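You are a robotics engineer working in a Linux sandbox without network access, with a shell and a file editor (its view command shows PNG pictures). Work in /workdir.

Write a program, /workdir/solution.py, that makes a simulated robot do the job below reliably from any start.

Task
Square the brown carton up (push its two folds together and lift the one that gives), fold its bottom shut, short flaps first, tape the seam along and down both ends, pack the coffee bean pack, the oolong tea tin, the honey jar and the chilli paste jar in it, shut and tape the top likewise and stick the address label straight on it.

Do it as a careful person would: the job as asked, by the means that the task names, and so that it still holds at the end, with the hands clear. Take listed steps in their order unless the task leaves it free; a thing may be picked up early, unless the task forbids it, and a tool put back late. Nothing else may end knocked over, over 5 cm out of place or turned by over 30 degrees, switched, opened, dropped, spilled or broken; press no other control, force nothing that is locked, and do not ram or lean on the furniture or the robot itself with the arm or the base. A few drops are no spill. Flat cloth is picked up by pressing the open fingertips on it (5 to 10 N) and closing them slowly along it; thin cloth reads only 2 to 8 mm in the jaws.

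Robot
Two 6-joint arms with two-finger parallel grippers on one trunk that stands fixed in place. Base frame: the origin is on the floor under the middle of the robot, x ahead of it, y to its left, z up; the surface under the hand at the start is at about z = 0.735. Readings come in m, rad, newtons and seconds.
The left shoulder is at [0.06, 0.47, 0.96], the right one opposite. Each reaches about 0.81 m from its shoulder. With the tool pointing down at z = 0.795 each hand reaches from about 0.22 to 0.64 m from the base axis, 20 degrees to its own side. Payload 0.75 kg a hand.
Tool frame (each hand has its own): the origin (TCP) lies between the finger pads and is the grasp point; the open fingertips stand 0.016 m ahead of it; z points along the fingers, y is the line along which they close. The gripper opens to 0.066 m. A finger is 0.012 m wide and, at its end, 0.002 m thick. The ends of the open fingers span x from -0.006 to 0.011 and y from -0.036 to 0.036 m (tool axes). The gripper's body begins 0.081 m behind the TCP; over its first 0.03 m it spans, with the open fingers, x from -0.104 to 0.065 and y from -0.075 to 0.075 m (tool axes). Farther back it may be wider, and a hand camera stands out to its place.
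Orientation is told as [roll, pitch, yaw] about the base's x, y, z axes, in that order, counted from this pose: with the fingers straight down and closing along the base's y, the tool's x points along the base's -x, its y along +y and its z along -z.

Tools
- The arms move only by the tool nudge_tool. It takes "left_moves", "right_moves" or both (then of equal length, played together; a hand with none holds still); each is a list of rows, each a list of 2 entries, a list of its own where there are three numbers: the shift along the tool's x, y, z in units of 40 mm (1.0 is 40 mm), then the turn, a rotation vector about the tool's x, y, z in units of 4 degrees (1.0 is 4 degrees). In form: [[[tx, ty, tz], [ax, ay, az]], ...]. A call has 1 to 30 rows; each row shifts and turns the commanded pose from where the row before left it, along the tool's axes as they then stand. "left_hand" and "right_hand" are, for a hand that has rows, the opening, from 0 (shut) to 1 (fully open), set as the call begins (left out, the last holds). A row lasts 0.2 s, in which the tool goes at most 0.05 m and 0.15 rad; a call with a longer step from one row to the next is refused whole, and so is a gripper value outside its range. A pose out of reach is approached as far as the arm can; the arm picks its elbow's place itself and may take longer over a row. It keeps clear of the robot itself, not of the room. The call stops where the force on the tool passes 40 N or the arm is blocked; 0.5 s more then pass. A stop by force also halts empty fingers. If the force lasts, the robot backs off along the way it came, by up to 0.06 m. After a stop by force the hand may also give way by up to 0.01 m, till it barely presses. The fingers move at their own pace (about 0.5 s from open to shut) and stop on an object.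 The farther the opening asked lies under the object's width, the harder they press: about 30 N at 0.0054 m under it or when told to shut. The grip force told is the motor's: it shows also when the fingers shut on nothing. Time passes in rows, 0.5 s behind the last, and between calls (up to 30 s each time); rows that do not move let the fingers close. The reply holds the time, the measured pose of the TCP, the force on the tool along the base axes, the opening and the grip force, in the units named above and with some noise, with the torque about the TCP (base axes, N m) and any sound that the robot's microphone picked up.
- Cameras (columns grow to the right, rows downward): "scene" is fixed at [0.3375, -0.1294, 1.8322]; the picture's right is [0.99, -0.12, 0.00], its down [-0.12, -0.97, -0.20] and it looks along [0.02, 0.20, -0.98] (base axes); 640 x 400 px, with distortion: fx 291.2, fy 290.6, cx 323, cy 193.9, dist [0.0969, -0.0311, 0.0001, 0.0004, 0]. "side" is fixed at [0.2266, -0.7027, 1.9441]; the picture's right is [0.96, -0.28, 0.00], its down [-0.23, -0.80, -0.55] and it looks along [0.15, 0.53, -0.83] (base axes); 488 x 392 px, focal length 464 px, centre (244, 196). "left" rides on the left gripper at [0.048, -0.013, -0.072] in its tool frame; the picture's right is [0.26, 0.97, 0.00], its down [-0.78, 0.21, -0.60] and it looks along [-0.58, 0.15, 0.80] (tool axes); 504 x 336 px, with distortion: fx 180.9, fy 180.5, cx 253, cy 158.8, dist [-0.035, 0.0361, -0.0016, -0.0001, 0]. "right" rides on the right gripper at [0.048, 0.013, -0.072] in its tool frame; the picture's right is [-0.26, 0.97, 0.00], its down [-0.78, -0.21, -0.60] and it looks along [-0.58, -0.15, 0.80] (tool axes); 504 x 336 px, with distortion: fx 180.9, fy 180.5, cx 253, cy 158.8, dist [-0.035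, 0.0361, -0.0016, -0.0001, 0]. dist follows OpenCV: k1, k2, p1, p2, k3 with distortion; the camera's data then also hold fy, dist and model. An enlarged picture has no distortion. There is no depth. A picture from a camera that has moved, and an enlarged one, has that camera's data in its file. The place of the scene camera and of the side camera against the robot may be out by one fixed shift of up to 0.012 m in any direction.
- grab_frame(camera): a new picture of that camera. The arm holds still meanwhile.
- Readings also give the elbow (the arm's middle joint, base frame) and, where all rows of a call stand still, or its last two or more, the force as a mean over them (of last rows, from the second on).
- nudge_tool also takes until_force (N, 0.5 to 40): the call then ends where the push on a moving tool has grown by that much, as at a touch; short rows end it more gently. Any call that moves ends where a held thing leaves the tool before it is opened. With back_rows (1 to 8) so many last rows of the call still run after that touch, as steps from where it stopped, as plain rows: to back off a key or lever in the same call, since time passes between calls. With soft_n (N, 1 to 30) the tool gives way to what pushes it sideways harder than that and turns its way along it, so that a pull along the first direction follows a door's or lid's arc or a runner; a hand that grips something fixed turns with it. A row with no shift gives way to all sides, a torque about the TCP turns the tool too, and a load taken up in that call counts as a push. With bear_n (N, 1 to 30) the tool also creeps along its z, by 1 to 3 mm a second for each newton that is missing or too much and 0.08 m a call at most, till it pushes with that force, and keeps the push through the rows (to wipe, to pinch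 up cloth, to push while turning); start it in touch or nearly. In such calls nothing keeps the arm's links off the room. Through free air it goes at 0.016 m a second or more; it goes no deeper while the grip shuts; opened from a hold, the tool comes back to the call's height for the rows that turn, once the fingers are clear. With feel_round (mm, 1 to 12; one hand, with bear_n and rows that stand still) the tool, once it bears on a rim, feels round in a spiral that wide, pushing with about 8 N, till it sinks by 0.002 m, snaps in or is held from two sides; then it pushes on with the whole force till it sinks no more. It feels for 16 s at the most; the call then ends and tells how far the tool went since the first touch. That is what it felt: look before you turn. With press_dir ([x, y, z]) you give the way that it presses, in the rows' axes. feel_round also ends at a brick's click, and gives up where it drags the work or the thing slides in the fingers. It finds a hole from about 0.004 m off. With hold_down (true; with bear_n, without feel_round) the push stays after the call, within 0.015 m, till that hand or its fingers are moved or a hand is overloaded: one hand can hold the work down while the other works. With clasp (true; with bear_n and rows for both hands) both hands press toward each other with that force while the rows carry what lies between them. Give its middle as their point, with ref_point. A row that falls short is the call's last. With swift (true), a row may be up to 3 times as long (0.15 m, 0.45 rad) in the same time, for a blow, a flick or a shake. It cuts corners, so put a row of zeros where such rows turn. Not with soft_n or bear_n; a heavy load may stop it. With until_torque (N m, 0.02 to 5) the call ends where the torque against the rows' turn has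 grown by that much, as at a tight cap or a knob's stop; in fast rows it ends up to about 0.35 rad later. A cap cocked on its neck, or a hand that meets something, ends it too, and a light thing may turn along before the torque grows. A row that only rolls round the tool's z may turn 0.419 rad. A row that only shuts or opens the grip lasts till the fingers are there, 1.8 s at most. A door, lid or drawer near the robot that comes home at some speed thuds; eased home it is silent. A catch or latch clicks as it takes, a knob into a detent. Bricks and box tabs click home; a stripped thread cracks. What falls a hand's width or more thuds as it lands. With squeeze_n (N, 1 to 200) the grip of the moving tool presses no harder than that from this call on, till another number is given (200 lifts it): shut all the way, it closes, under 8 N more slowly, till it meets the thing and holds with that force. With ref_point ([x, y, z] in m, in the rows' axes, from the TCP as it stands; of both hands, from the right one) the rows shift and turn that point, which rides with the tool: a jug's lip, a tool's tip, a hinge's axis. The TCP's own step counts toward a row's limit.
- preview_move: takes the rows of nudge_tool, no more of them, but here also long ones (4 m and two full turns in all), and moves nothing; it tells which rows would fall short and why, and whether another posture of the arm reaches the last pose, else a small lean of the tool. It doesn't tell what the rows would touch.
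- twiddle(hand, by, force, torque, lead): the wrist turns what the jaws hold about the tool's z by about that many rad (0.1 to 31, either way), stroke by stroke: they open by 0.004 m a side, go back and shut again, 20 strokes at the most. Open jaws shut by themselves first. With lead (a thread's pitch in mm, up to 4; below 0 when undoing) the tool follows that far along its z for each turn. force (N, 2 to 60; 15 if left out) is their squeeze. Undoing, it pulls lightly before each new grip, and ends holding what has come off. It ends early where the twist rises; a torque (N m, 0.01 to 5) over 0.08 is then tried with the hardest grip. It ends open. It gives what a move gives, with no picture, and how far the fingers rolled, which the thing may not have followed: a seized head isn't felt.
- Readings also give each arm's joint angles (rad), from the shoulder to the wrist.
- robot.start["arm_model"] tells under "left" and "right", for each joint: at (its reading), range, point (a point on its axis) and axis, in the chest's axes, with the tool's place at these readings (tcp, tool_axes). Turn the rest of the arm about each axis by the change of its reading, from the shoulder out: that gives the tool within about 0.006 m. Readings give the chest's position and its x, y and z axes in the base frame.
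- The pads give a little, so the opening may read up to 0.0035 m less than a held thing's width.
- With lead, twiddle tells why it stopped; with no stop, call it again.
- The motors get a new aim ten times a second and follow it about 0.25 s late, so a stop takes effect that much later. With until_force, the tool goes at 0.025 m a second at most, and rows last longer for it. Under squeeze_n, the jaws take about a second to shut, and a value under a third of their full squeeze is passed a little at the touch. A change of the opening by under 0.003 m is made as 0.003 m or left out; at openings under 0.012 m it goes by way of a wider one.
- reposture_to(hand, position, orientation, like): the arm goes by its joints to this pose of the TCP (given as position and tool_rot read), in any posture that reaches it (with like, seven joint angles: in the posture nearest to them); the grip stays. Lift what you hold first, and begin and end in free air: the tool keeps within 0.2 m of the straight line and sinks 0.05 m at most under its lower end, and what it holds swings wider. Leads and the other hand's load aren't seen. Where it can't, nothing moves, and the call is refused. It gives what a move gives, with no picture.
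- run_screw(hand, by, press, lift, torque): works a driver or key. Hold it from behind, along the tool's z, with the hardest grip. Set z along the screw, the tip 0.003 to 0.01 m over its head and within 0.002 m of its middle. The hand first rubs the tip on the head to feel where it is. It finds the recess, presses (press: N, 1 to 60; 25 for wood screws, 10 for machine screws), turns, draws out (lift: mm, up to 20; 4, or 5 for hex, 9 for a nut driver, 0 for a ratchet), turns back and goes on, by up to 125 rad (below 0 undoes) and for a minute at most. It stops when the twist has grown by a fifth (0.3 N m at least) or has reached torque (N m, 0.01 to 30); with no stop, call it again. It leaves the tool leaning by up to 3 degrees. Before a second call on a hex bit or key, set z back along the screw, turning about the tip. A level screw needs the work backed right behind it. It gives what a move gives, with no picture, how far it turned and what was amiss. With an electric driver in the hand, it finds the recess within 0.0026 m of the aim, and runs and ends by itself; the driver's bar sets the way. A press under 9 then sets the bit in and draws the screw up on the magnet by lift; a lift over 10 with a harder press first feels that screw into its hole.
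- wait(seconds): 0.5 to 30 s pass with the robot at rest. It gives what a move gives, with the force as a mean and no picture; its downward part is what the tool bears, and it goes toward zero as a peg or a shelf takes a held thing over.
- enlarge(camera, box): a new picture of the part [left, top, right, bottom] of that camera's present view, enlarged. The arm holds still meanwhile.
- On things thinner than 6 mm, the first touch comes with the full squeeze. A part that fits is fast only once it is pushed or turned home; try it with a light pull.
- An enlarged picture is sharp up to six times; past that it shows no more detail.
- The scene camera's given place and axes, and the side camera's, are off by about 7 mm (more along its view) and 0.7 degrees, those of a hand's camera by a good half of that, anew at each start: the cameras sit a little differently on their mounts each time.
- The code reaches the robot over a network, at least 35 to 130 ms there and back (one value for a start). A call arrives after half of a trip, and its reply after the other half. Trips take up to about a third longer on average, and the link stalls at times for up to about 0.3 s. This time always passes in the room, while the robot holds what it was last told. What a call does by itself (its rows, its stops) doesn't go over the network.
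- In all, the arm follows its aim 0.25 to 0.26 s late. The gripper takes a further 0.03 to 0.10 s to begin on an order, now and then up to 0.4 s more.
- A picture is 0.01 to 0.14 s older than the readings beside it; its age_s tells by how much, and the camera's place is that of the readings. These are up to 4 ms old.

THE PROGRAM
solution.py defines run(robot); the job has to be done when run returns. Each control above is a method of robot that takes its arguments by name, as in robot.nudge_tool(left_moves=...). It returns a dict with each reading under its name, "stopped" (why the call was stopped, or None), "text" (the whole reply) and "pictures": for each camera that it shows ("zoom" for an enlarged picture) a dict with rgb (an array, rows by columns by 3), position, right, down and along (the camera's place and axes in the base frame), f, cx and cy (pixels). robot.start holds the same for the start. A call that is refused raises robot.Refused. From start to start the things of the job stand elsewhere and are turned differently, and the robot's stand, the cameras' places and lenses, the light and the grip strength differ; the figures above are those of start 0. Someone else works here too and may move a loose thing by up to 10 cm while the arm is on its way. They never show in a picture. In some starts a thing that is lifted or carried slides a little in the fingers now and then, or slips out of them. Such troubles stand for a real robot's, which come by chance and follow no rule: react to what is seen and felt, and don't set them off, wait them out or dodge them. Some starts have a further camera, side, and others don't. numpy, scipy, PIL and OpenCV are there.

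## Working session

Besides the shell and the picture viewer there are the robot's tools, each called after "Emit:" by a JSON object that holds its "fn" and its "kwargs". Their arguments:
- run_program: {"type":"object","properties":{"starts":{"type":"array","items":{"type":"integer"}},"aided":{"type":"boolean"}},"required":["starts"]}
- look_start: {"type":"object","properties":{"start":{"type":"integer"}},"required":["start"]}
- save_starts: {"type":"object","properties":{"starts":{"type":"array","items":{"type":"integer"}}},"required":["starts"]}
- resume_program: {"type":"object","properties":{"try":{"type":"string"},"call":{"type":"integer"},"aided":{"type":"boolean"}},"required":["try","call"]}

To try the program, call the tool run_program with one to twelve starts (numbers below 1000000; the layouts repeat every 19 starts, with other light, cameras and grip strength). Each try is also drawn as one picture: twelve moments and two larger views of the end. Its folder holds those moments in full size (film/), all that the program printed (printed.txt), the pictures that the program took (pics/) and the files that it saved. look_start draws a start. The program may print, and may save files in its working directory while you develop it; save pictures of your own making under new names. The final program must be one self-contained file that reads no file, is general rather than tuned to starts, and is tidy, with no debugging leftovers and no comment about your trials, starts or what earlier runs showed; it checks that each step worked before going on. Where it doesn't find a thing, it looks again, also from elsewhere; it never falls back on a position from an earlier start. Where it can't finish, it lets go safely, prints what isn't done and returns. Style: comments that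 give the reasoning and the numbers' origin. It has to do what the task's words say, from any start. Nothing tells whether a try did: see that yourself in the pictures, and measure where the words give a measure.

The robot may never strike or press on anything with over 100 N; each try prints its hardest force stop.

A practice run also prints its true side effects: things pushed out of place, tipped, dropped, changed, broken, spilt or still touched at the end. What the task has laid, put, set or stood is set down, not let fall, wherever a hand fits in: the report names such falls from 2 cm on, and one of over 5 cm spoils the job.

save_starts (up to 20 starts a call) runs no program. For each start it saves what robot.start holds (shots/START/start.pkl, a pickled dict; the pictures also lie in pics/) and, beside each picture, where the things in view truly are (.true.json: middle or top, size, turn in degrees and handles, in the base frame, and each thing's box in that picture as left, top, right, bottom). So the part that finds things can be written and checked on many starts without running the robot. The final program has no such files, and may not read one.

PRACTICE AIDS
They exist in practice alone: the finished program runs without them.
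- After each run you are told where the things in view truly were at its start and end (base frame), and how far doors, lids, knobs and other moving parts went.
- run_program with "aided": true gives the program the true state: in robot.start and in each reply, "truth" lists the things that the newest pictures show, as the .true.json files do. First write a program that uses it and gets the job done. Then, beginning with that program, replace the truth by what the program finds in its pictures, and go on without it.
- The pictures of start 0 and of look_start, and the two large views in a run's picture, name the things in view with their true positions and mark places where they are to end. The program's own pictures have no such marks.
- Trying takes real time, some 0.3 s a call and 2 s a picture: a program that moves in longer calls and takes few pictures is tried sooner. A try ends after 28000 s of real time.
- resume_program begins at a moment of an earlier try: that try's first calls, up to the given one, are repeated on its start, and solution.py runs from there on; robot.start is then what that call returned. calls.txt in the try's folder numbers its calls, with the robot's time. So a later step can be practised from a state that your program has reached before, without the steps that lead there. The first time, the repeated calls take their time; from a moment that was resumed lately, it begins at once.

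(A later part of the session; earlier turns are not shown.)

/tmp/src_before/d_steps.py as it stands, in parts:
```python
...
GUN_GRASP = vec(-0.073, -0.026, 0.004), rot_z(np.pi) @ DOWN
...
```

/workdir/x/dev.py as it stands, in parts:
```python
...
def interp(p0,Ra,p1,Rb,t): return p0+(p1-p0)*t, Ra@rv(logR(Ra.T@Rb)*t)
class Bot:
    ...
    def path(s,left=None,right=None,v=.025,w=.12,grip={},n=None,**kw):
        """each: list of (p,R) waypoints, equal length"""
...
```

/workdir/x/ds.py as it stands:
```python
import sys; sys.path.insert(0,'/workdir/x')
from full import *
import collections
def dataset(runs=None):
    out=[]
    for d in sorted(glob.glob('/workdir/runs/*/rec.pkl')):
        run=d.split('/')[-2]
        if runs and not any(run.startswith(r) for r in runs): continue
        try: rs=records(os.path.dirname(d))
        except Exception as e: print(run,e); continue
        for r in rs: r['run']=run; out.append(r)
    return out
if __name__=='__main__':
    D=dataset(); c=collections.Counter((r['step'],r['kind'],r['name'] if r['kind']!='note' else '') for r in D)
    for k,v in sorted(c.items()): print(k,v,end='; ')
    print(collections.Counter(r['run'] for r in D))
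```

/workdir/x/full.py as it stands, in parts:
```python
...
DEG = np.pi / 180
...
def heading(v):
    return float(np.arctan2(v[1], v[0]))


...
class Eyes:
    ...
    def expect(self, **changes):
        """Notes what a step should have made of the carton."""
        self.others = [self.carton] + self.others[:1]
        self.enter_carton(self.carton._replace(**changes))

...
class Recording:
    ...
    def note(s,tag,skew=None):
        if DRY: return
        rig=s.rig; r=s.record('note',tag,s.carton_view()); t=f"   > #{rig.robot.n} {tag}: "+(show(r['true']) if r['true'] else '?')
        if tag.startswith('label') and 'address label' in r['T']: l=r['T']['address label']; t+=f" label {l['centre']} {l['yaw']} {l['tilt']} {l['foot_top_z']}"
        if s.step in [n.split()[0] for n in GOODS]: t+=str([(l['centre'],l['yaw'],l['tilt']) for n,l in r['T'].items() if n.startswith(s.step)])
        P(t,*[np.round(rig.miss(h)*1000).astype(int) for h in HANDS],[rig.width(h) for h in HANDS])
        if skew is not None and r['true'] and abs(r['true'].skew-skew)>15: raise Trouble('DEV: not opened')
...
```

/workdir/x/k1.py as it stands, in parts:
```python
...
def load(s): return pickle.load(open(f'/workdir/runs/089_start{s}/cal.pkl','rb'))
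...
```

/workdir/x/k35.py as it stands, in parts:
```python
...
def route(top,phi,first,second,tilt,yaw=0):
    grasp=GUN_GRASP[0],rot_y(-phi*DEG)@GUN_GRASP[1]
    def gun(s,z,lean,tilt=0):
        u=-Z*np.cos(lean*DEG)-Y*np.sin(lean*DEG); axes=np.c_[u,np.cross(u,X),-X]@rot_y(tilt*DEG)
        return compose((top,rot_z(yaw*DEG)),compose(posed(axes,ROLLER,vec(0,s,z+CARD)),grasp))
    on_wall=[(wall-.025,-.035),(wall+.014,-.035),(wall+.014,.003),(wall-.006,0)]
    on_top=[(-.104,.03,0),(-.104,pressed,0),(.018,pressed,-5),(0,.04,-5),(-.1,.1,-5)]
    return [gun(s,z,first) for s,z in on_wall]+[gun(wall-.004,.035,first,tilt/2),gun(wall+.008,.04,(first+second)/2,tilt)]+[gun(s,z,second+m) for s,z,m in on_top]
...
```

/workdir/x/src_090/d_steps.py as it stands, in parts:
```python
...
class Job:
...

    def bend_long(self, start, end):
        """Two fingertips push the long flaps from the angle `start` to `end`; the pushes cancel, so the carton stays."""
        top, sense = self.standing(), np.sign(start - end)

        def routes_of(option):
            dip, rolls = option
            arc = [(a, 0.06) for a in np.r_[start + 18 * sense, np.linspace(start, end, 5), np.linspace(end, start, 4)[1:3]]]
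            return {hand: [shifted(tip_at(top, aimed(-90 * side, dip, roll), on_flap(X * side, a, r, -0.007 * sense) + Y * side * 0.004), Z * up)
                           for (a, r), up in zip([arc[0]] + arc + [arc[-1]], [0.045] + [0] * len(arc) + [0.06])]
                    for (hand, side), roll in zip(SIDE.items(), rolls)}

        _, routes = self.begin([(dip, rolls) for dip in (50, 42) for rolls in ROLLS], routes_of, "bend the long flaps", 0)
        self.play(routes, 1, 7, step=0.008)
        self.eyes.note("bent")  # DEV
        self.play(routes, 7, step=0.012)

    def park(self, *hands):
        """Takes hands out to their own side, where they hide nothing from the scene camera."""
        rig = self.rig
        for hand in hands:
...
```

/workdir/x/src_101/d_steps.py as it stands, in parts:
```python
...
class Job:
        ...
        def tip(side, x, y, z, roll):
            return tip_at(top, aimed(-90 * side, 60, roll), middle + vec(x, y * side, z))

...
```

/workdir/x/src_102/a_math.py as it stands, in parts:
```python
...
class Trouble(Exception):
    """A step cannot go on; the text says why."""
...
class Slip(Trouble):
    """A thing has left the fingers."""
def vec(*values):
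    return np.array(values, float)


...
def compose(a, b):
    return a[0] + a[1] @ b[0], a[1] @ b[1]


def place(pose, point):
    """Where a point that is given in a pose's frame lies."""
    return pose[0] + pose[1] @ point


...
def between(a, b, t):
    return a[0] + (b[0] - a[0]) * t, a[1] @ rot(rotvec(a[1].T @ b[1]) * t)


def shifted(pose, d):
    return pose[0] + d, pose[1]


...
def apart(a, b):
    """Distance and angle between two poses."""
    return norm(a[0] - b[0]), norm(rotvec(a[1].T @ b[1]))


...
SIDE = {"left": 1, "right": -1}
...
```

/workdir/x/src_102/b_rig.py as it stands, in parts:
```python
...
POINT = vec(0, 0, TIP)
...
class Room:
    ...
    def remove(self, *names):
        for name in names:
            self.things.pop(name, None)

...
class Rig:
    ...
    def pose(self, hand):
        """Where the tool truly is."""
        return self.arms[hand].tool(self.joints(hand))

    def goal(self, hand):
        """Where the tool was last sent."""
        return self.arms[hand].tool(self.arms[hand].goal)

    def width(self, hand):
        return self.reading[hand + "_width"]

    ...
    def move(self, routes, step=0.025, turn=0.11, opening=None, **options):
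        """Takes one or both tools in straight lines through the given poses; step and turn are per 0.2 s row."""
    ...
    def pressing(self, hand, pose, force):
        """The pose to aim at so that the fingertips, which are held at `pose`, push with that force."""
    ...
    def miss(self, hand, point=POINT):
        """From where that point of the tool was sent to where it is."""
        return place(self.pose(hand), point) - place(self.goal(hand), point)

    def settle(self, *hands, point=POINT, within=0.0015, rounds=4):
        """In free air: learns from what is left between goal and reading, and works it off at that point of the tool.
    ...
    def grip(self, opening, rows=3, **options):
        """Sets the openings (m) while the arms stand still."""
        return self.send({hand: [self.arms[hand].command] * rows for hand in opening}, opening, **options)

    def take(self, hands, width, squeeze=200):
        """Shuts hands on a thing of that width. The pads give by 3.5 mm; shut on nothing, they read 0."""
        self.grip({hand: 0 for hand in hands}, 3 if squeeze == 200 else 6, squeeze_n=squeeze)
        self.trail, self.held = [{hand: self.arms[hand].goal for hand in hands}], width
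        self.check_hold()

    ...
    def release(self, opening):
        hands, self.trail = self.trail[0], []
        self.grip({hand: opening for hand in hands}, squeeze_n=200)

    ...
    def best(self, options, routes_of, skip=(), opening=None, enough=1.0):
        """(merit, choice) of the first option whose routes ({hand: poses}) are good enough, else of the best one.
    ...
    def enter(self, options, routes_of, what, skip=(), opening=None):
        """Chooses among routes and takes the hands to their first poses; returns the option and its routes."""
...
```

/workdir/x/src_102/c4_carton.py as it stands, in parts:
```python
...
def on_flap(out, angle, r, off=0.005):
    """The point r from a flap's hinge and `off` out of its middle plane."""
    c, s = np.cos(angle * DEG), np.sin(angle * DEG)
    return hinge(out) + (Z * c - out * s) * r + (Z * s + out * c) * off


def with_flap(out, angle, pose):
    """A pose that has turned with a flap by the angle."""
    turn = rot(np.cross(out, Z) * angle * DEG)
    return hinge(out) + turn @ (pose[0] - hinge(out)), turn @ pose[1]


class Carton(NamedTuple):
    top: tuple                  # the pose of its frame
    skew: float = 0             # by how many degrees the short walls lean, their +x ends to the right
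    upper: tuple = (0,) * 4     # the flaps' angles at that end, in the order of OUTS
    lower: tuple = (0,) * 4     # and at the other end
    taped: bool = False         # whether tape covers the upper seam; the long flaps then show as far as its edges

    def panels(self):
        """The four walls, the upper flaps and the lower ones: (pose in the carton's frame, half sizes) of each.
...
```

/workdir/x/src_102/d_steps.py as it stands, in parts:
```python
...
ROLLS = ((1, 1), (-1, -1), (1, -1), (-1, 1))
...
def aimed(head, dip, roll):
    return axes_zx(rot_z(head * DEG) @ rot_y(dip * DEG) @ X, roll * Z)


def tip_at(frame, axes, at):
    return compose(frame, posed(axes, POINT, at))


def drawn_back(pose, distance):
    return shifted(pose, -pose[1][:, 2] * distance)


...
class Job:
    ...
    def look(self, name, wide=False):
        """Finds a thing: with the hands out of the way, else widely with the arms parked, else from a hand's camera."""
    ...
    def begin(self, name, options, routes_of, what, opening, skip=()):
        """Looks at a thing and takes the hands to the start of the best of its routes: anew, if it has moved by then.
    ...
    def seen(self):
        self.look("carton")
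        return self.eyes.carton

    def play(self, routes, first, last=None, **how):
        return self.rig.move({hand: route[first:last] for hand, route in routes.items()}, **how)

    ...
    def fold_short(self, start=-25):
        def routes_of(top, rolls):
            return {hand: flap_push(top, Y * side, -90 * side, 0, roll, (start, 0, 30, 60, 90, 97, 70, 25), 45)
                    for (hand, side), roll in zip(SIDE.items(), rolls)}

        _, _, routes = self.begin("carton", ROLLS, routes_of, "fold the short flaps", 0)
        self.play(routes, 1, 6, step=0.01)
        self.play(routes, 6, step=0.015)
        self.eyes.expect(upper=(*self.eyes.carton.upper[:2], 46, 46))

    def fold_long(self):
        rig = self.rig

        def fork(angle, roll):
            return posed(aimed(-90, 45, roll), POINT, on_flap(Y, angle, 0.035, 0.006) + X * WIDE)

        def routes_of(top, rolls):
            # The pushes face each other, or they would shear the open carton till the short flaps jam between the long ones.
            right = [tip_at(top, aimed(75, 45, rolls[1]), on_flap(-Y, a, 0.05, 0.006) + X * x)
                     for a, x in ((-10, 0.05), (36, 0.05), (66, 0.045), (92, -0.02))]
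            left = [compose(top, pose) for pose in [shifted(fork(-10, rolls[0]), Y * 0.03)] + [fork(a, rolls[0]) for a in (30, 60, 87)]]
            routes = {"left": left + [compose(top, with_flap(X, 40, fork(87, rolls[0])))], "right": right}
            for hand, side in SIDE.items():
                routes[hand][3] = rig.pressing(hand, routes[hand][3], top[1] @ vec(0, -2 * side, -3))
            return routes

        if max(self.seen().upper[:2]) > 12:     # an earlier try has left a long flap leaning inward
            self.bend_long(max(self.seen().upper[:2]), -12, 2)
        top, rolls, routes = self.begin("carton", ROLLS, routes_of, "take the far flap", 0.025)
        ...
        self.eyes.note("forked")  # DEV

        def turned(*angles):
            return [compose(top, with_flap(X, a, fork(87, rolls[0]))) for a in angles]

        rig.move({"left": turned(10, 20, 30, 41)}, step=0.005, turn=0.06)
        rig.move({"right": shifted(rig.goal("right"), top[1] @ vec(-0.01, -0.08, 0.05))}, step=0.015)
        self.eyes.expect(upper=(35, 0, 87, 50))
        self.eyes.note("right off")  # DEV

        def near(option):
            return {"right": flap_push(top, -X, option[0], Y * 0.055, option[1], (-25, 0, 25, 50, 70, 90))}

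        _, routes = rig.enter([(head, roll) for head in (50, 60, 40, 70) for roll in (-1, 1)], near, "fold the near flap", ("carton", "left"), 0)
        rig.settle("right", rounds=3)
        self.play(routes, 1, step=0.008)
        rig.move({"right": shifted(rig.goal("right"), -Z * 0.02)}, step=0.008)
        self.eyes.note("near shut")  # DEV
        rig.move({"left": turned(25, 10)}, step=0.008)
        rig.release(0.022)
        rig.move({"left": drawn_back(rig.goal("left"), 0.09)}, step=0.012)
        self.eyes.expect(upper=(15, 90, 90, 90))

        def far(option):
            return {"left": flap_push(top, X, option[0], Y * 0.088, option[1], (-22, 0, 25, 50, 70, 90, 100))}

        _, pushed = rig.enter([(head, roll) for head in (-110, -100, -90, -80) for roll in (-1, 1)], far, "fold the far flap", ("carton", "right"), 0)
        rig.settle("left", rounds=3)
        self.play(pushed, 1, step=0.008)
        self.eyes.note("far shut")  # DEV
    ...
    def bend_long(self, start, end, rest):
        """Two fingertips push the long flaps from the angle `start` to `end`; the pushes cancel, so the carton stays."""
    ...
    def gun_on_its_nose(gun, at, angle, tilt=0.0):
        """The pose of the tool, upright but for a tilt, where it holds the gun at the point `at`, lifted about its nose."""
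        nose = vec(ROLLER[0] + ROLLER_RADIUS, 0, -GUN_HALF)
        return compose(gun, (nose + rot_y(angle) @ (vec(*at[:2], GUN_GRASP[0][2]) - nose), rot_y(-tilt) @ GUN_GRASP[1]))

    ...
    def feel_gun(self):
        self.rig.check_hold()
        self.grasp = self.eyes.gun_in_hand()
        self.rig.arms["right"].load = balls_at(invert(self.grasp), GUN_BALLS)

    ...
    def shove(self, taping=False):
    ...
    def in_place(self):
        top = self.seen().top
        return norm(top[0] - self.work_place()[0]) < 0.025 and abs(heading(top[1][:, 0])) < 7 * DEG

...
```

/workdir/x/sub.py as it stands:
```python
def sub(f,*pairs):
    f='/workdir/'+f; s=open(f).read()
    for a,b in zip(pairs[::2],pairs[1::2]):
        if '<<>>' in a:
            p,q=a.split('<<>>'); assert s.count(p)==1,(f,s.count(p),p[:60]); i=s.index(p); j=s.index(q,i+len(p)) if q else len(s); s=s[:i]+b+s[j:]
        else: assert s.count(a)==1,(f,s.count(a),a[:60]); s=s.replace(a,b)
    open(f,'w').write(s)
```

```bash
cd /workdir && grep -n "twist" x/src_101/d_steps.py; C=175 ./S 102 up1 12 49; C=175 ./S 102 carry2 30 40 | cut -c1-200; grep -n "WHY" runs/102_start{40,49,56,46}/log.txt | cut -c1-330
```

```text
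91:        self.twist = None
694:    def pinches(top, lean, across, rolls, back=0.0, angle=0, twist=0):
697:        return {hand: compose(compose(top, (Y * side * LONG, rot_z(twist * DEG))), shifted(
739:        twist = 0 if splay else 2.5 if self.twist is None else np.clip(self.twist + self.seen().skew, -5, 10)
743:            stops = [(top, 0.055), (top, 0), (shifted(top, Z * 0.012), 0), (shifted(to, Z * 0.012), 0, 0, twist), (to, 0, 0, twist)]
744:            stops += [(to, 0, splay * t, twist) for t in (0.25, 0.5, 0.75, 1, 0.75, 0.55)] + [(to, 0.06, splay * 0.55)]
756:        self.twist = twist
925:                ("carry1", self.carry, lambda: self.twist is not None and self.in_place() and abs(seen().skew) < 3),
== 49
STEP up1
 CHOICE move the carton -0.4 None
WHY move the carton -9.05 (28, (1, 1)) | left no track [-9, -9, -9, -0.08, -0.01, 0.04, 0.07, 0.1, 0.13, 0.16, 0.18, 0.11, 0.16] | right no track [-9, -9, -0.0, 0.04, 0.07, 0.
 !! MISHAP up1 there is no room or reach to move the carton
 > #178 mishap: [0.437 0.002 0.814] yaw -1.3 tilt 90 skew 3 up [0 1 0 0] [2 1 2] [1 -1 1] [0.066, 0.0657]
 CARTON #180 WIDE [0.33] [0.437 -0.001 0.813] yaw -1.2 tilt 90 skew 2 no truth
 CHOICE move the carton -0.4 None
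WHY move the carton -9.05 (28, (1, 1)) | left no track [-9, -9, -9, -0.07, -0.0, 0.04, 0.08, 0.11, 0.13, 0.16, 0.18, 0.11, 0.16] | right no track [-9, -9, -0.01, 0.03, 0.06, 0
 !! MISHAP up1 there is no room or reach to move the carton
 > #181 mishap: ? [2 1 2] [3 -2 0] [0.066, 0.0657]
 CHOICE move the carton -0.4 None
WHY move the carton -9.05 (28, (1, 1)) | left no track [-9, -9, -9, -0.07, -0.0, 0.04, 0.08, 0.11, 0.13, 0.16, 0.18, 0.11, 0.16] | right no track [-9, -9, -0.01, 0.03, 0.06, 0
== 40
STEP carry2
 CARTON #516 [0.3, 0.3] [0.403 -0.013 0.838] yaw -0.7 tilt 0 skew -2 up [-2 1 -31 -31] low [90 90 90 90] err [-1 0 0 0 -1 -1 1 0]
STEP splay
 CARTON #526 [0.3, 0.3] [0.405 -0.012 0.838] yaw -8.1 tilt 0 skew -1 up [-28 -28 -28 -32] low [90 90 90 90] err [-1 0 0 0 -2 -1 1 -1]
STEP coffee
 CARTON #528 [0.3] [0.405 -0.013 0.838] yaw -7.6 tilt 0 skew -1 up [-28 -28 -28 -32] low [90 90 90 90] err [-1 0 1 1 -2 -1 0 -1]
 SEEN coffee bean pack 0.92 [0.44 0.301 0.74 ] 174 moved [-2. 3. 0.] err [-0.4 -0.5 1.6] 
 CHOICE pack the coffee bean pack 0.84 (30, 1, 180)
 > #543 down: [0.405 -0.013 0.838] yaw -8.6 tilt 0 skew -2 up [-26 -28 -28 -31] low [90 90 90 90][[0.3925, -0.1008, 0.782], np.float64(171.4), 0)] [0 -1 1] [1 -2 3] [0.0505, 0
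 CARTON #547 [0.3] [0.405 -0.013 0.838] yaw -7.9 tilt 0 skew -0 up [-28 -28 -27 -32] low [90 90 90 90] err [-1 0 1 1 -2 -1 1 0]
 PACKED ('coffee bean pack', 0.27, [-0., 0.])
STEP chilli
 SEEN chilli paste jar 0.79 [0.362 0.401 0.74 ] 0 moved [0. 4. 0.] err [0.4 -0.9 0. ] 
 CHOICE pack the chilli paste jar 0.54 (20, 1, 150)
 > #563 down: [0.405 -0.013 0.838] yaw -8.6 tilt 0 skew -2 up [-26 -28 -27 -31] low [90 90 90 90][[0.4001, -0.0558, 0.767], np.float64(15.4), 1)] [1 -2 1] [1 -3 2] [0.0502, 0.
 CARTON #567 [0.29] [0.406 -0.013 0.838] yaw -8.0 tilt 0 skew -1 up [-27 -29 -28 -32] low [90 90 90 90] err [0 0 1 1 -1 -1 0 0]
 PACKED ('chilli paste jar', 0.23, [3., -3.])
STEP honey
 SEEN honey jar 0.84 [0.45 0.39 0.74] 0 moved [0. 3. 0.] err [-1.7 -0.6 0. ] 
 CHOICE pack the honey jar 0.95 (10, 1, 0)
 > #584 down: [0.405 -0.013 0.838] yaw -8.6 tilt 0 skew -2 up [-26 -28 -28 -32] low [90 90 90 90][[0.4057, -0.0007, 0.77], np.float64(163.4), 0)] [-1 0 0] [1 -3 2] [0.0473, 0.
 CARTON #588 [0.29] [0.405 -0.013 0.838] yaw -8.0 tilt 0 skew -1 up [-27 -29 -28 -31] low [90 90 90 90] err [0 -1 1 1 -1 -2 0 0]
 PACKED ('honey jar', 0.28, [-3., 2.])
STEP oolong
 SEEN oolong tea tin 0.64 [0.351 0.313 0.74 ] 0 moved [-1. 1. 0.] err [0.7 0.2 0. ] 
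 > #603 down: [0.405 -0.013 0.838] yaw -8.6 tilt 0 skew -2 up [-26 -28 -28 -31] low [90 90 90 90][[0.4142, 0.0593, 0.778], np.float64(164.4), 0)] [0 0 1] [1 -3 2] [0.049, 0.0]
 CARTON #607 [0.29] [0.406 -0.013 0.838] yaw -8.1 tilt 0 skew -1 up [-26 -29 -28 -31] low [90 90 90 90] err [0 -1 0 0 -1 -2 0 0]
 PACKED ('oolong tea tin', 0.24, [-1., 0.])
STEP unsplay
 CHOICE bend the long flaps -0.4 None
runs/102_start40/log.txt:240:WHY bend the long flaps -9.00 (42, (1, 1)) | left no track [-0.09, 0.1, 0.21, 0.26, 0.31, 0.35, 0.39, 0.34, 0.28, 0.29]
runs/102_start40/log.txt:246:WHY bend the long flaps -9.00 (42, (1, 1)) | left no track [-0.02, 0.11, 0.22, 0.27, 0.32, 0.36, 0.39, 0.34, 0.29, 0.31]
runs/102_start40/log.txt:250:WHY bend the long flaps -9.00 (42, (1, 1)) | left no track [-0.02, 0.11, 0.22, 0.27, 0.32, 0.36, 0.39, 0.34, 0.29, 0.31]
runs/102_start49/log.txt:59:WHY move the carton -9.05 (28, (1, 1)) | left no track [-9, -9, -9, -0.08, -0.01, 0.04, 0.07, 0.1, 0.13, 0.16, 0.18, 0.11, 0.16] | right no track [-9, -9, -0.0, 0.04, 0.07, 0.09, 0.12, 0.14, 0.16, 0.17, 0.19, 0.13, 0.18]
runs/102_start49/log.txt:65:WHY move the carton -9.05 (28, (1, 1)) | left no track [-9, -9, -9, -0.07, -0.0, 0.04, 0.08, 0.11, 0.13, 0.16, 0.18, 0.11, 0.16] | right no track [-9, -9, -0.01, 0.03, 0.06, 0.09, 0.11, 0.14, 0.16, 0.17, 0.19, 0.13, 0.18]
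runs/102_start49/log.txt:69:WHY move the carton -9.05 (28, (1, 1)) | left no track [-9, -9, -9, -0.07, -0.0, 0.04, 0.08, 0.11, 0.13, 0.16, 0.18, 0.11, 0.16] | right no track [-9, -9, -0.01, 0.03, 0.06, 0.09, 0.11, 0.14, 0.16, 0.17, 0.19, 0.13, 0.18]
runs/102_start56/log.txt:147:WHY take the tape gun -1.29 0 | right slack 0.42 @7/11 label -15@3 b3
runs/102_start56/log.txt:157:WHY take the tape gun -1.28 0 | right slack 0.42 @7/11 label -15@3 b3
runs/102_start56/log.txt:166:WHY take the tape gun -1.28 0 | right slack 0.42 @7/11 label -15@3 b3
runs/102_start46/log.txt:105:WHY bend the long flaps -9.01 (42, (1, 1)) | right no track [-9, 0.06, 0.25, 0.32, 0.38, 0.42, 0.45, 0.41, 0.34, -0.09]
runs/102_start46/log.txt:109:WHY bend the long flaps -9.01 (42, (1, 1)) | right no track [-9, 0.06, 0.25, 0.32, 0.38, 0.42, 0.45, 0.41, 0.34, -0.09]
```

```bash
cd /workdir && sed -n '118,150p' runs/102_start56/log.txt | cut -c1-260; echo; sed -n '/STEP tape1a/,/STEP turn1/p' runs/102_start42/log.txt | cut -c1-240 | head -30; python3 - <<'E'
import pickle,sys,numpy as np
sys.path.insert(0,'/workdir/x')
from full import *
for l in range(19):
    things,at,corner,c=pickle.load(open(f'/workdir/x/lay/{l}.pkl','rb'))
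    print(l,'corner',np.round(corner[:2],2),*[f"{n} {np.round(at[n][0][:2],3)} {heading(at[n][1][:,0])/DEG:.0f}" for n in('gun','label','carton')])
E
```

```text
   #360 heard: snap
   RIPS 1 [ 1. -1.  9.]
   > #361 rolled: [0.413 0.051 0.912] yaw 0.4 tilt 0 skew -0 up [90 90 90 90] low [ 1  0 -1  0] [ 7 -1 17] [ 1 -1  9] [0.0657, 0.0217]
   #362 heard: rip, snap
   GUN 0.29 phi 27 [-8. -2.] [-3.  1.] [ 3  0  2  5 -3  4]
   CHOICE put the tape gun back 1.0 24
#368 t=686.9 r [ 0.414 -0.17   0.823] e[ 4 -1  7] r[ 0.1 -1.3  0.4] F[0.7 0.9 0.9] w0.0 25.4 q[ 0.87  0.43  1.86 -0.62  0.61 -1.86]
   !! ['return_gun', 'travel', 'swing'] ['stopped in row 3 (right hand): the held thing left the tool; the commanded pose is now the measured one']
   !! MISHAP tape1a a thing has slipped out of the fingers
   > #369 mishap: [0.408 0.056 0.912] yaw -0.3 tilt 0 skew -0 up [90 90 90 90] low [0 0 0 0] [2 2 5] [0 0 0] [0.0658, 0.0]
   CHOICE park 1.0 0.8
   CHOICE park 1.0 0.8
   CARTON #374 WIDE [0.27, 0.25] [0.407 0.055 0.912] yaw 0.1 tilt 0 skew -0 up [90 90 90 90] low [0 0 0 0] no truth
   REVIEW gun 0.19 [-11. -30.]
   SEEN WIDE gun 0.82 [ 0.482 -0.177  0.764] 6 moved [-11. -30.   0.] err None 
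CK tape1a 375 t 703.4
STEP turn1
   CHOICE move the carton 1.0 (55, (1, 1))
   LOOK still carton 0.25 0.27 2 0.2
   CARTON #385  [0.23, 0.07] [0.399 0.024 0.912] yaw -260.2 tilt 0 skew 1 up [90 90 90 90] low [0 0 0 0] err [-2  0  0  1  0  0  0  0]
   CHOICE move the carton 1.0 (55, (1, 1))
   LOOK still carton 0.23 0.23 1 0.0
   CARTON #393  [0.24, 0.12] [0.392 0.021 0.912] yaw -175.9 tilt 0 skew 1 up [90 90 90 90] low [0 0 0 0] err [-1  0  0  1  0  0  0  0]
CK turn1 393 t 741.6
STEP tape1b
   CHOICE hold the flaps 1.0 (55, 1)
   LOOK still carton 0.22 0.24 1 0.7
   SEEN  gun 0.8 [ 0.482 -0.177  0.764] 6 moved [-0. -0.  0.] err None 
   CHOICE take the tape gun -0.4 None
WHY take the tape gun -1.29 0 | right slack 0.42 @7/11 label -15@3 b3
   !! MISHAP tape1b there is no room or reach to take the tape gun
   > #402 mishap: [0.395 0.018 0.912] yaw 4.4 tilt 0 skew -0 up [90 90 90 90] low [ 2 -1  0  0] [ 5 -2 17] [1 3 2] [0.066, 0.0]
   CHOICE park 1.0 0.8

STEP tape1a
   CHOICE move the carton 1.0 (55, (1, 1))
   LOOK still carton 0.22 0.22 1 0.0
   CARTON #303  [0.22, 0.22] [0.403 0.018 0.912] yaw 0.1 tilt 0 skew 2 up [44 84 81 78] low [0 0 0 0] !! err [ 0  0  0  2 -1 33 -6 -8]
   CHOICE hold the flaps 1.0 (55, 1)
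   LOOK still carton 0.21 0.22 1 0.1
   SEEN  gun 0.76 [ 0.442 -0.289  0.764] 4 moved [0. 0. 0.] err None 
   CHOICE take the tape gun 1.0 0
   LOOK still gun 0.32 [-0. -1.]
#319 t=596.7 r [ 0.401 -0.318  0.843] e[ 0 -1  1] r[ 0.1 -0.1 -0.3] F[-0.4 -0.3  0.9] w0.0035 0.0 q[ 0.4   0.27  1.98  0.06  0.88 -2.81]
   !! ['tape', 'take_gun', 'play'] ['stopped in row 10 (right hand): the held thing left the tool; the commanded pose is now the measured one']
   !! MISHAP tape1a a thing has slipped out of the fingers
   > #320 mishap: [0.403 0.018 0.912] yaw 0.0 tilt 0 skew -0 up [87 89 90 90] low [0 0 0 0] [ 5 -3 20] [0 0 0] [0.0651, 0.0035]
#321 t=599.5 r [ 0.371 -0.32   0.768] e[16  5 35] r[ 1.1 -2.9 -0.8] F[1.1 0.5 1.5] w0.0 17.4 q[ 0.43  0.31  2.1   0.05  0.67 -2.76]
   !! ['attempt', 'let_go'] ['stopped in row 11 (right hand): the force on the tool passed its limit at 49 N (the readings are from after the stop); the commanded pose is now the measured one']
   CHOICE park 1.0 0.8
   CHOICE park 1.0 0.8
   CARTON #328 WIDE [0.22, 0.23] [0.405 0.018 0.912] yaw -0.2 tilt 0 skew -0 up [ 90  88 109 107] low [0 0 0 0] no truth
   REVIEW gun 0.2 [  5. -15.]
   SEEN WIDE gun 0.82 [ 0.444 -0.304  0.764] 6 moved [  2. -15.   0.] err None 
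   CHOICE hold the flaps 1.0 (55, 1)
   LOOK still carton 0.2 0.22 0 0.0
   SEEN  gun 0.76 [ 0.444 -0.304  0.764] 6 moved [ 0. -0.  0.] err None 
   CHOICE take the tape gun 0.61 0
   LOOK still gun 0.32 [-0. -1.]
   GUN 0.35 phi 32 [-9.  1.] [-4.  1.] [ 1  2 -2  3 -1 -4]
   CARTON #350  [0.27, 0.25] [0.405 0.016 0.912] yaw -0.4 tilt 0 skew 1 up [ 85  90  81 109] low [0 0 0 0] err [ 0 -2  0  1 -4 -1 -9 19]
   CHOICE tape 1.0 (-56)
   GUN 0.36 phi 37 [-15.  -1.] [-3.  1.] [ 2  2 -1  4 -1  0]
   CHOICE tape 1.0 (-56)
0 corner [0.29 0.6 ] gun [ 0.507 -0.229] -3 label [ 0.461 -0.393] 1 carton [0.431 0.013] -0
1 corner [0.21 0.55] gun [ 0.458 -0.283] -1 label [ 0.385 -0.452] -0 carton [ 0.369 -0.043] 2
2 corner [0.27 0.63] gun [ 0.49  -0.234] 2 label [ 0.444 -0.392] 0 carton [0.415 0.016] -6
3 corner [0.22 0.53] gun [ 0.453 -0.307] 2 label [ 0.396 -0.471] 0 carton [ 0.373 -0.07 ] -1
4 corner [0.21 0.57] gun [ 0.434 -0.272] 5 label [ 0.386 -0.443] 0 carton [ 0.375 -0.028] 6
5 corner [0.29 0.6 ] gun [ 0.526 -0.248] 1 label [ 0.459 -0.398] -0 carton [0.417 0.01 ] -12
6 corner [0.28 0.76] gun [ 0.509 -0.085] 3 label [ 0.454 -0.253] 1 carton [0.452 0.158] 1
7 corner [0.24 0.65] gun [ 0.466 -0.177] 4 label [ 0.407 -0.349] -1 carton [0.375 0.058] -1
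8 corner [0.21 0.7 ] gun [ 0.435 -0.147] 1 label [ 0.384 -0.297] -1 carton [0.363 0.108] -2
9 corner [0.34 0.54] gun [ 0.56  -0.312] 3 label [ 0.518 -0.479] -0 carton [ 0.504 -0.046] 6
10 corner [0.26 0.69] gun [ 0.497 -0.155] 1 label [ 0.433 -0.301] 0 carton [0.431 0.105] 1
11 corner [0.32 0.52] gun [ 0.53  -0.317] 2 label [ 0.482 -0.474] -0 carton [ 0.487 -0.064] -0
12 corner [0.3  0.68] gun [ 0.513 -0.121] 0 label [ 0.474 -0.279] 0 carton [0.457 0.15 ] -4
13 corner [0.23 0.77] gun [ 0.463 -0.078] -2 label [ 0.397 -0.237] -0 carton [0.382 0.185] -3
14 corner [0.25 0.61] gun [ 0.481 -0.23 ] -3 label [ 0.42  -0.385] 1 carton [0.392 0.011] -5
15 corner [0.29 0.69] gun [ 0.507 -0.159] 3 label [ 0.462 -0.316] -0 carton [0.451 0.093] 3
16 corner [0.26 0.66] gun [ 0.473 -0.175] 1 label [ 0.435 -0.333] 0 carton [0.407 0.063] -3
17 corner [0.26 0.61] gun [ 0.477 -0.227] -4 label [ 0.439 -0.403] 1 carton [0.438 0.011] -0
18 corner [0.24 0.7 ] gun [ 0.462 -0.142] -1 label [ 0.413 -0.304] 0 carton [0.392 0.102] 12
```

View /workdir/start0/pics/000_scene.png

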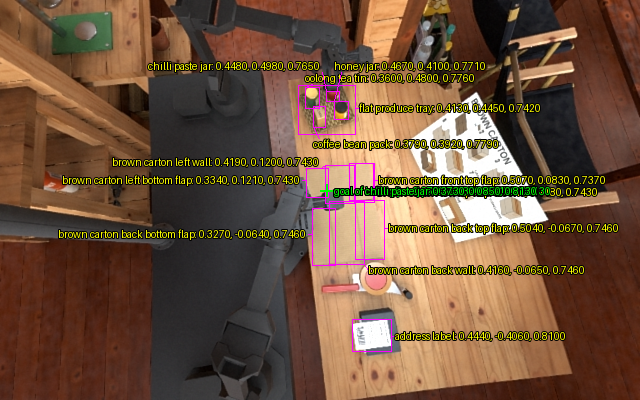

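```bash
cd /workdir && sed -n '104,119p' runs/102_start56/log.txt | cut -c1-200; grep -h "RIPS\|TAPE" runs/102_start{42,44,48,53}/log.txt | tr -d '\n' | sed 's/  */ /g; s/TAPE \[[^]]*\]/&\n/g'; cat x/pics.py | head -30; python3 x/pics.py 2 500 "102_start56:kind=='look' and n in (374,393)"
```

```text
   CHOICE take the tape gun 1.0 0
   LOOK still gun 0.29 [-0. -1.]
   GUN 0.34 phi 23 [-7. -2.] [-2.  1.] [-1  2 -1  1  1 -3]
   CARTON #335  [0.24, 0.2] [0.413 0.05  0.912] yaw 0.6 tilt 0 skew -0 up [86 93 82 66] low [0 0 0 0] err [ -1  -2   0   0  -3   3  -8 -24]
   CHOICE tape 1.0 (-56)
   GUN 0.33 phi 25 [-8. -2.] [-3.  1.] [3 2 1 5 0 2]
   #345 heard: rip
   #346 heard: rip
   RIPS 2 [ 4. -7. -5.]
   > #347 rolled: [0.413 0.051 0.912] yaw 0.4 tilt 0 skew -0 up [88 90 90 90] low [ 1  0 -1  0] [ 7 -1 18] [ 4 -7 -5] [0.0653, 0.0221]
   GUN 0.32 phi 26 [-8. -3.] [-3.  2.] [3 1 1 4 1 3]
   CHOICE tape 1.0 (-5)
   GUN 0.29 phi 27 [-8. -2.] [-4.  2.] [ 3  0  1  5 -2  3]
   #359 heard: rip
   #360 heard: snap
   RIPS 1 [ 1. -1.  9.]
 RIPS 2 [ 1. -4. -5.] RIPS 4 [-0. -0. 8.] TAPE [ 0.23 0.22 0.24 0.28 0.07 -0.01]
 RIPS 3 [ 2. -6. -6.] RIPS 4 [ 1. -1. 8.] TAPE [0.23 0.23 0.24 0.27 0.29 0.3 ]
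 RIPS 2 [ 0. -5. -5.] RIPS 4 [ 0. -0. 8.] TAPE [ 0.23 0.22 0.24 0.27 0.06 -0. ]
 RIPS 2 [ 2. -6. -6.] RIPS 4 [1. 0. 5.] TAPE [0.22 0.23 0.24 0.26 0.29 0.29]
 RIPS 2 [ 3. -7. -4.] RIPS 5 [ 1. -2. 9.] TAPE [ 0.28 0.29 0.29 0.28 0.05 -0.01]
 RIPS 2 [ 2. -7. -5.] RIPS 5 [ 1. -1. 9.] TAPE [0.29 0.31 0.3 0.29 0.26 0.21]
 RIPS 2 [ 3. -7. -6.] RIPS 4 [ 1. -0. 8.] TAPE [0.29 0.29 0.28 0.25 0.06 0.02]
 RIPS 2 [ 3. -8. -8.] RIPS 2 [ 1. -2. 8.] TAPE [0.29 0.29 0.27 0.25 0.23 0.24]
 RIPS 3 [ 2. -8. -5.] RIPS 5 [ 0. -0. 11.] TAPE [ 0.29 0.3 0.29 0.27 0.05 -0. ]
 RIPS 2 [ 3. -7. -6.] RIPS 4 [ 0. -1. 12.] TAPE [0.3 0.31 0.3 0.29 0.26 0.23]
 RIPS 2 [ 1. -8. -7.] RIPS 4 [ 2. -1. 11.] TAPE [ 0.3 0.28 0.27 0.23 0.03 -0. ]
 RIPS 2 [ 4. -9. -4.] RIPS 5 [ 1. -1. 11.] TAPE [0.3 0.3 0.28 0.25 0.22 0.23]
 RIPS 3 [ 1. -7. -6.] RIPS 5 [ 2. -2. 11.] TAPE [ 0.33 0.33 0.3 0.25 0.04 -0.01]
 RIPS 2 [ 2. -6. -7.] RIPS 4 [ 1. -1. 10.] TAPE [0.33 0.33 0.31 0.25 0.27 0.29]
 RIPS 2 [ 2. -9. -7.] RIPS 4 [ 2. -1. 10.] TAPE [ 0.33 0.3 0.25 0.29 0.06 -0. ]
 RIPS 3 [ 2. -8. -6.] RIPS 5 [ 2. -2. 10.] TAPE [0.33 0.3 0.24 0.28 0.31 0.3 ]
import sys; sys.path.insert(0,'/workdir/x')
from ds import *
def sheet(items,cols=4,w=380,out='/workdir/v/m.png'):
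    "items: (label, rgb)"
    tiles=[]
    for lab,im in items:
        im=np.ascontiguousarray(np.uint8(np.clip(im,0,255))); h=int(w*im.shape[0]/im.shape[1]); im=cv2.resize(im,(w,h),interpolation=cv2.INTER_AREA)
        cv2.putText(im,lab,(3,13),0,.42,(0,0,0),3); cv2.putText(im,lab,(3,13),0,.42,(255,255,0),1); tiles.append(im)
    H=max(t.shape[0] for t in tiles); rows=-(-len(tiles)//cols); S=np.zeros((H*rows,w*cols,3),np.uint8)
    for i,t in enumerate(tiles): S[i//cols*H:i//cols*H+t.shape[0],i%cols*w:i%cols*w+w]=t
    cv2.imwrite(out,S[...,::-1])
def crop(v,centre,r):
    c=v.pixels(vec(*centre)); s=int(norm(v.pixels(vec(*centre)+X*r)-c)); x,y=int(c[0]),int(c[1])
    return v.rgb[max(y-s,0):y+s,max(x-s,0):x+s]
if __name__=='__main__':
    # pics.py cols w RUN_start:filter ... ; filter = python expr on kind,name,step,n
    items=[]
    for a in sys.argv[3:]:
        run,f=a.split(':',1)
        for r in records('/workdir/runs/'+run):
            if eval(f,dict(r)):
                v=unpack(r); rad=float(os.environ.get('R',0))
                items.append((f"{run[9:]} #{r['n']} {r['step']} {r['name']}",crop(v,(r['true'] or r['guess']).top[0],rad) if rad else v.rgb))
    sheet(items,int(sys.argv[1]),int(sys.argv[2]))
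```

View /workdir/v/m.png

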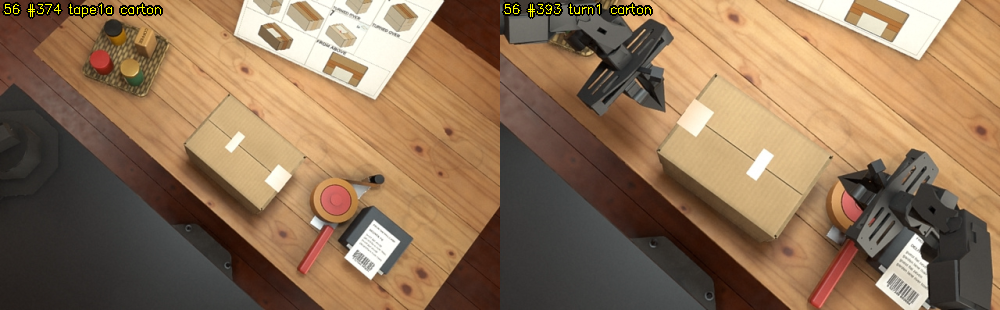

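```bash
cd /workdir && cat > /tmp/p1.py <<'E'
import sys; sys.path.insert(0,'/workdir/x')
from sub import sub
sub('src/c4_carton.py','class Carton(NamedTuple):','''def at_rest(angle):
    """The angle to which a flap springs back: its crease is elastic for 11 degrees, and keeps 0.46 of a wide bend."""
    return np.sign(angle) * np.clip(abs(angle) - 11, 0, 0.46 * abs(angle))


class Carton(NamedTuple):''')
sub('src/b_rig.py','''    def check_hold(self):<<>>    def release''','''    def holds(self, hand):
        return max(self.held - 0.006, min(self.held, 0.001)) <= self.width(hand) < self.held + 0.005

    def check_hold(self):
        if not all(map(self.holds, self.trail[0])):
            raise Slip("the fingers do not hold what they should")

''')
sub('src/d_steps.py',
'''        def routes_of(top, rolls):
            # The pushes face<<>>        def turned(''','''        def routes_of(top, rolls):
            # The right tip keeps as near to the left one's line as the turning far flap lets it: pushes that pass each
            # other shear the open carton, till the short flaps rub on the long ones.
            right = [tip_at(top, aimed(75, 45, rolls[1]), on_flap(-Y, a, 0.05, 0.006) + X * 0.005) for a in (-10, 36, 66, 92)]
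            left = [compose(top, pose) for pose in [shifted(fork(-10, rolls[0]), Y * 0.03)] + [fork(a, rolls[0]) for a in (30, 60, 87)]]
            routes = {"left": left + [compose(top, with_flap(X, 40, fork(87, rolls[0])))], "right": right}
            for hand, side in SIDE.items():
                routes[hand][3] = rig.pressing(hand, routes[hand][3], top[1] @ vec(0, -2 * side, -3))
            return routes

        def over_top(hand):
            return place(rig.pose(hand), POINT)[2] - top[0][2]

        if not self.in_place():
            self.shove()
        if max(self.seen().upper[:2]) > 12:     # an earlier try has left a long flap leaning inward
            self.bend_long(max(self.seen().upper[:2]), -12)
        top, rolls, routes = self.begin("carton", ROLLS, routes_of, "take the far flap", 0.025)
        rig.grip({"right": 0}, rows=1)
        self.play(routes, 1, 4, step=0.008)
        for _ in range(2):
            if over_top("right") > 0.001:
                rig.move({"right": shifted(rig.goal("right"), -Z * min(over_top("right") + 0.001, 0.007))}, step=0.004)
        rig.take(["left"], CARD)
        self.eyes.note("forked")  # DEV

''',
'''        self.eyes.note("right off")  # DEV
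''','''        self.eyes.note("right off")  # DEV
        if rig.miss("left")[2] > 0.01:
            raise Trouble("the far flap jams on the short ones")
''',
'''        self.eyes.note("near shut")  # DEV
''','''        self.eyes.note("near shut")  # DEV
        if over_top("right") > 0.015:
            self.eyes.expect(upper=(15, 18, 60, 60))
            raise Trouble("the near flap jams on the short ones")
''',
'''    def bend_long(self, start, end, rest):<<>>    # -------------------------------------------------------------- taping''','''    def bend_long(self, start, end):
        """Two fingertips push the long flaps from the angle `start` to `end`; the pushes cancel, so the carton stays."""
        sense = np.sign(start - end)

        def routes_of(top, option):
            dip, rolls = option
            # A finger meets the upright flap with its flank, a centimetre behind its tip, and the level one with its tip.
            arc = np.r_[start + 18 * sense, np.linspace(start, end, 5), np.linspace(end, start, 4)[1:3]]
            along = np.minimum.accumulate(np.interp(arc, (-50, 0), (-0.004, 0.008)))
            routes = {hand: [tip_at(top, aimed(-90 * side, dip, roll), on_flap(X * side, a, 0.06, -0.007 * sense) - Y * side * y)
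                             for a, y in zip(arc, along)] for (hand, side), roll in zip(SIDE.items(), rolls)}
            return {hand: [drawn_back(route[0], 0.06), *route, drawn_back(route[-1], 0.08)] for hand, route in routes.items()}

        _, _, routes = self.begin("carton", list(product((50, 42, 34), ROLLS)), routes_of, "bend the long flaps", 0)
        self.play(routes, 1, 7, step=0.008)
        self.play(routes, 7, step=0.012)
        self.eyes.expect(upper=(at_rest(end), at_rest(end), *self.eyes.carton.upper[2:]))

''',
'''    def take_gun(self):<<>>    def feel_gun''','''    def look_at_gun(self):
        """Finds the gun. If someone has moved it, its place is the new one, within 35 mm, on the side of the old."""
        gun = self.look("gun")
        if self.gun_put_back and apart(gun, self.gun_home)[0] > 0.02:
            self.gun_home = between(gun, self.gun_home, min(0.035 / apart(gun, self.gun_home)[0], 1))
        return gun

    def gun_is_home(self):
        distance, angle = apart(self.look_at_gun(), self.gun_home)
        self.gun_put_back = distance < 0.02 and angle < 15 * DEG
        return self.gun_put_back

    def drag_gun(self):
        """Slides the gun to its place by the end of its handle."""
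        rig = self.rig

        def routes_of(gun, along):
            here, there = (compose(pose, (vec(along, *GUN_GRASP[0][1:]), GUN_GRASP[1])) for pose in (gun, self.gun_home))
            return {"right": [shifted(here, Z * 0.07), here, there, shifted(there, Z * 0.07)]}

        self.look_at_gun()
        _, _, routes = self.begin("gun", (-0.11, -0.13, -0.15, -0.17), routes_of, "slide the tape gun", 0.036)
        self.play(routes, 1, 2, step=0.012)
        self.gun_put_back = False
        rig.take(["right"], 0.022)
        self.play(routes, 2, 3, step=0.006, turn=0.05)
        rig.settle("right", rounds=2)
        rig.release(0.036)
        self.eyes.enter("gun", self.gun_home)
        self.play(routes, 3)

    def take_gun(self):
        rig = self.rig

        def routes_of(gun, _):
            arc = [self.gun_on_its_nose(gun, GUN_GRASP[0], angle * DEG) for angle in (0, 12, 24)]
            return {"right": [shifted(arc[0], Z * 0.07), *arc, shifted(arc[-1], Z * 0.075)]}

        if rig.best([0], partial(routes_of, self.look_at_gun()), ("gun",), 0.036)[0] < 0:
            self.drag_gun()
        self.begin("gun", [0], routes_of, "take the tape gun", 0.036)
        routes = routes_of(self.look_at_gun(False), 0)
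        self.play(routes, 1, 2, step=0.012)
        rig.settle("right")
        self.gun_put_back = False
        rig.take(["right"], 0.022, 10)
        self.play(routes, 2, 4, step=0.01)
        rig.grip({"right": 0}, squeeze_n=200)
        self.play(routes, 4, step=0.012)
        self.feel_gun()
        rig.room.remove("gun")

''')
E
grep -n "def between" -A8 src/a_math.py; grep -n "def apart" -A5 src/a_math.py;  grep -n "def nudged" -A5 src/a_math.py; grep -n "class Trouble" -A14 src/a_math.py; cat x/sub.py
```

```text
106:def between(a, b, t):
107-    return a[0] + (b[0] - a[0]) * t, a[1] @ rot(rotvec(a[1].T @ b[1]) * t)
108-
109-
110-def shifted(pose, d):
111-    return pose[0] + d, pose[1]
112-
113-
114-def as_pose(six):
118:def apart(a, b):
119-    """Distance and angle between two poses."""
120-    return norm(a[0] - b[0]), norm(rotvec(a[1].T @ b[1]))
121-
122-
123-def nudged(pose, change):
123:def nudged(pose, change):
124-    """A pose that is shifted on the table by change[:2] and turned there by change[2]."""
125-    return pose[0] + vec(*change[:2], 0), rot_z(change[2]) @ pose[1]
126-
127-
128-def placed(pose, points):
20:class Trouble(Exception):
21-    """A step cannot go on; the text says why."""
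22-
23-
24-class Stop(Trouble):
25-    """The robot has stopped a move."""
26-
27-
28-class Slip(Trouble):
29-    """A thing has left the fingers."""
30-
31-
32-def vec(*values):
33-    return np.array(values, float)
34-
def sub(f,*pairs):
    f='/workdir/'+f; s=open(f).read()
    for a,b in zip(pairs[::2],pairs[1::2]):
        if '<<>>' in a:
            p,q=a.split('<<>>'); assert s.count(p)==1,(f,s.count(p),p[:60]); i=s.index(p); j=s.index(q,i+len(p)) if q else len(s); s=s[:i]+b+s[j:]
        else: assert s.count(a)==1,(f,s.count(a),a[:60]); s=s.replace(a,b)
    open(f,'w').write(s)
```

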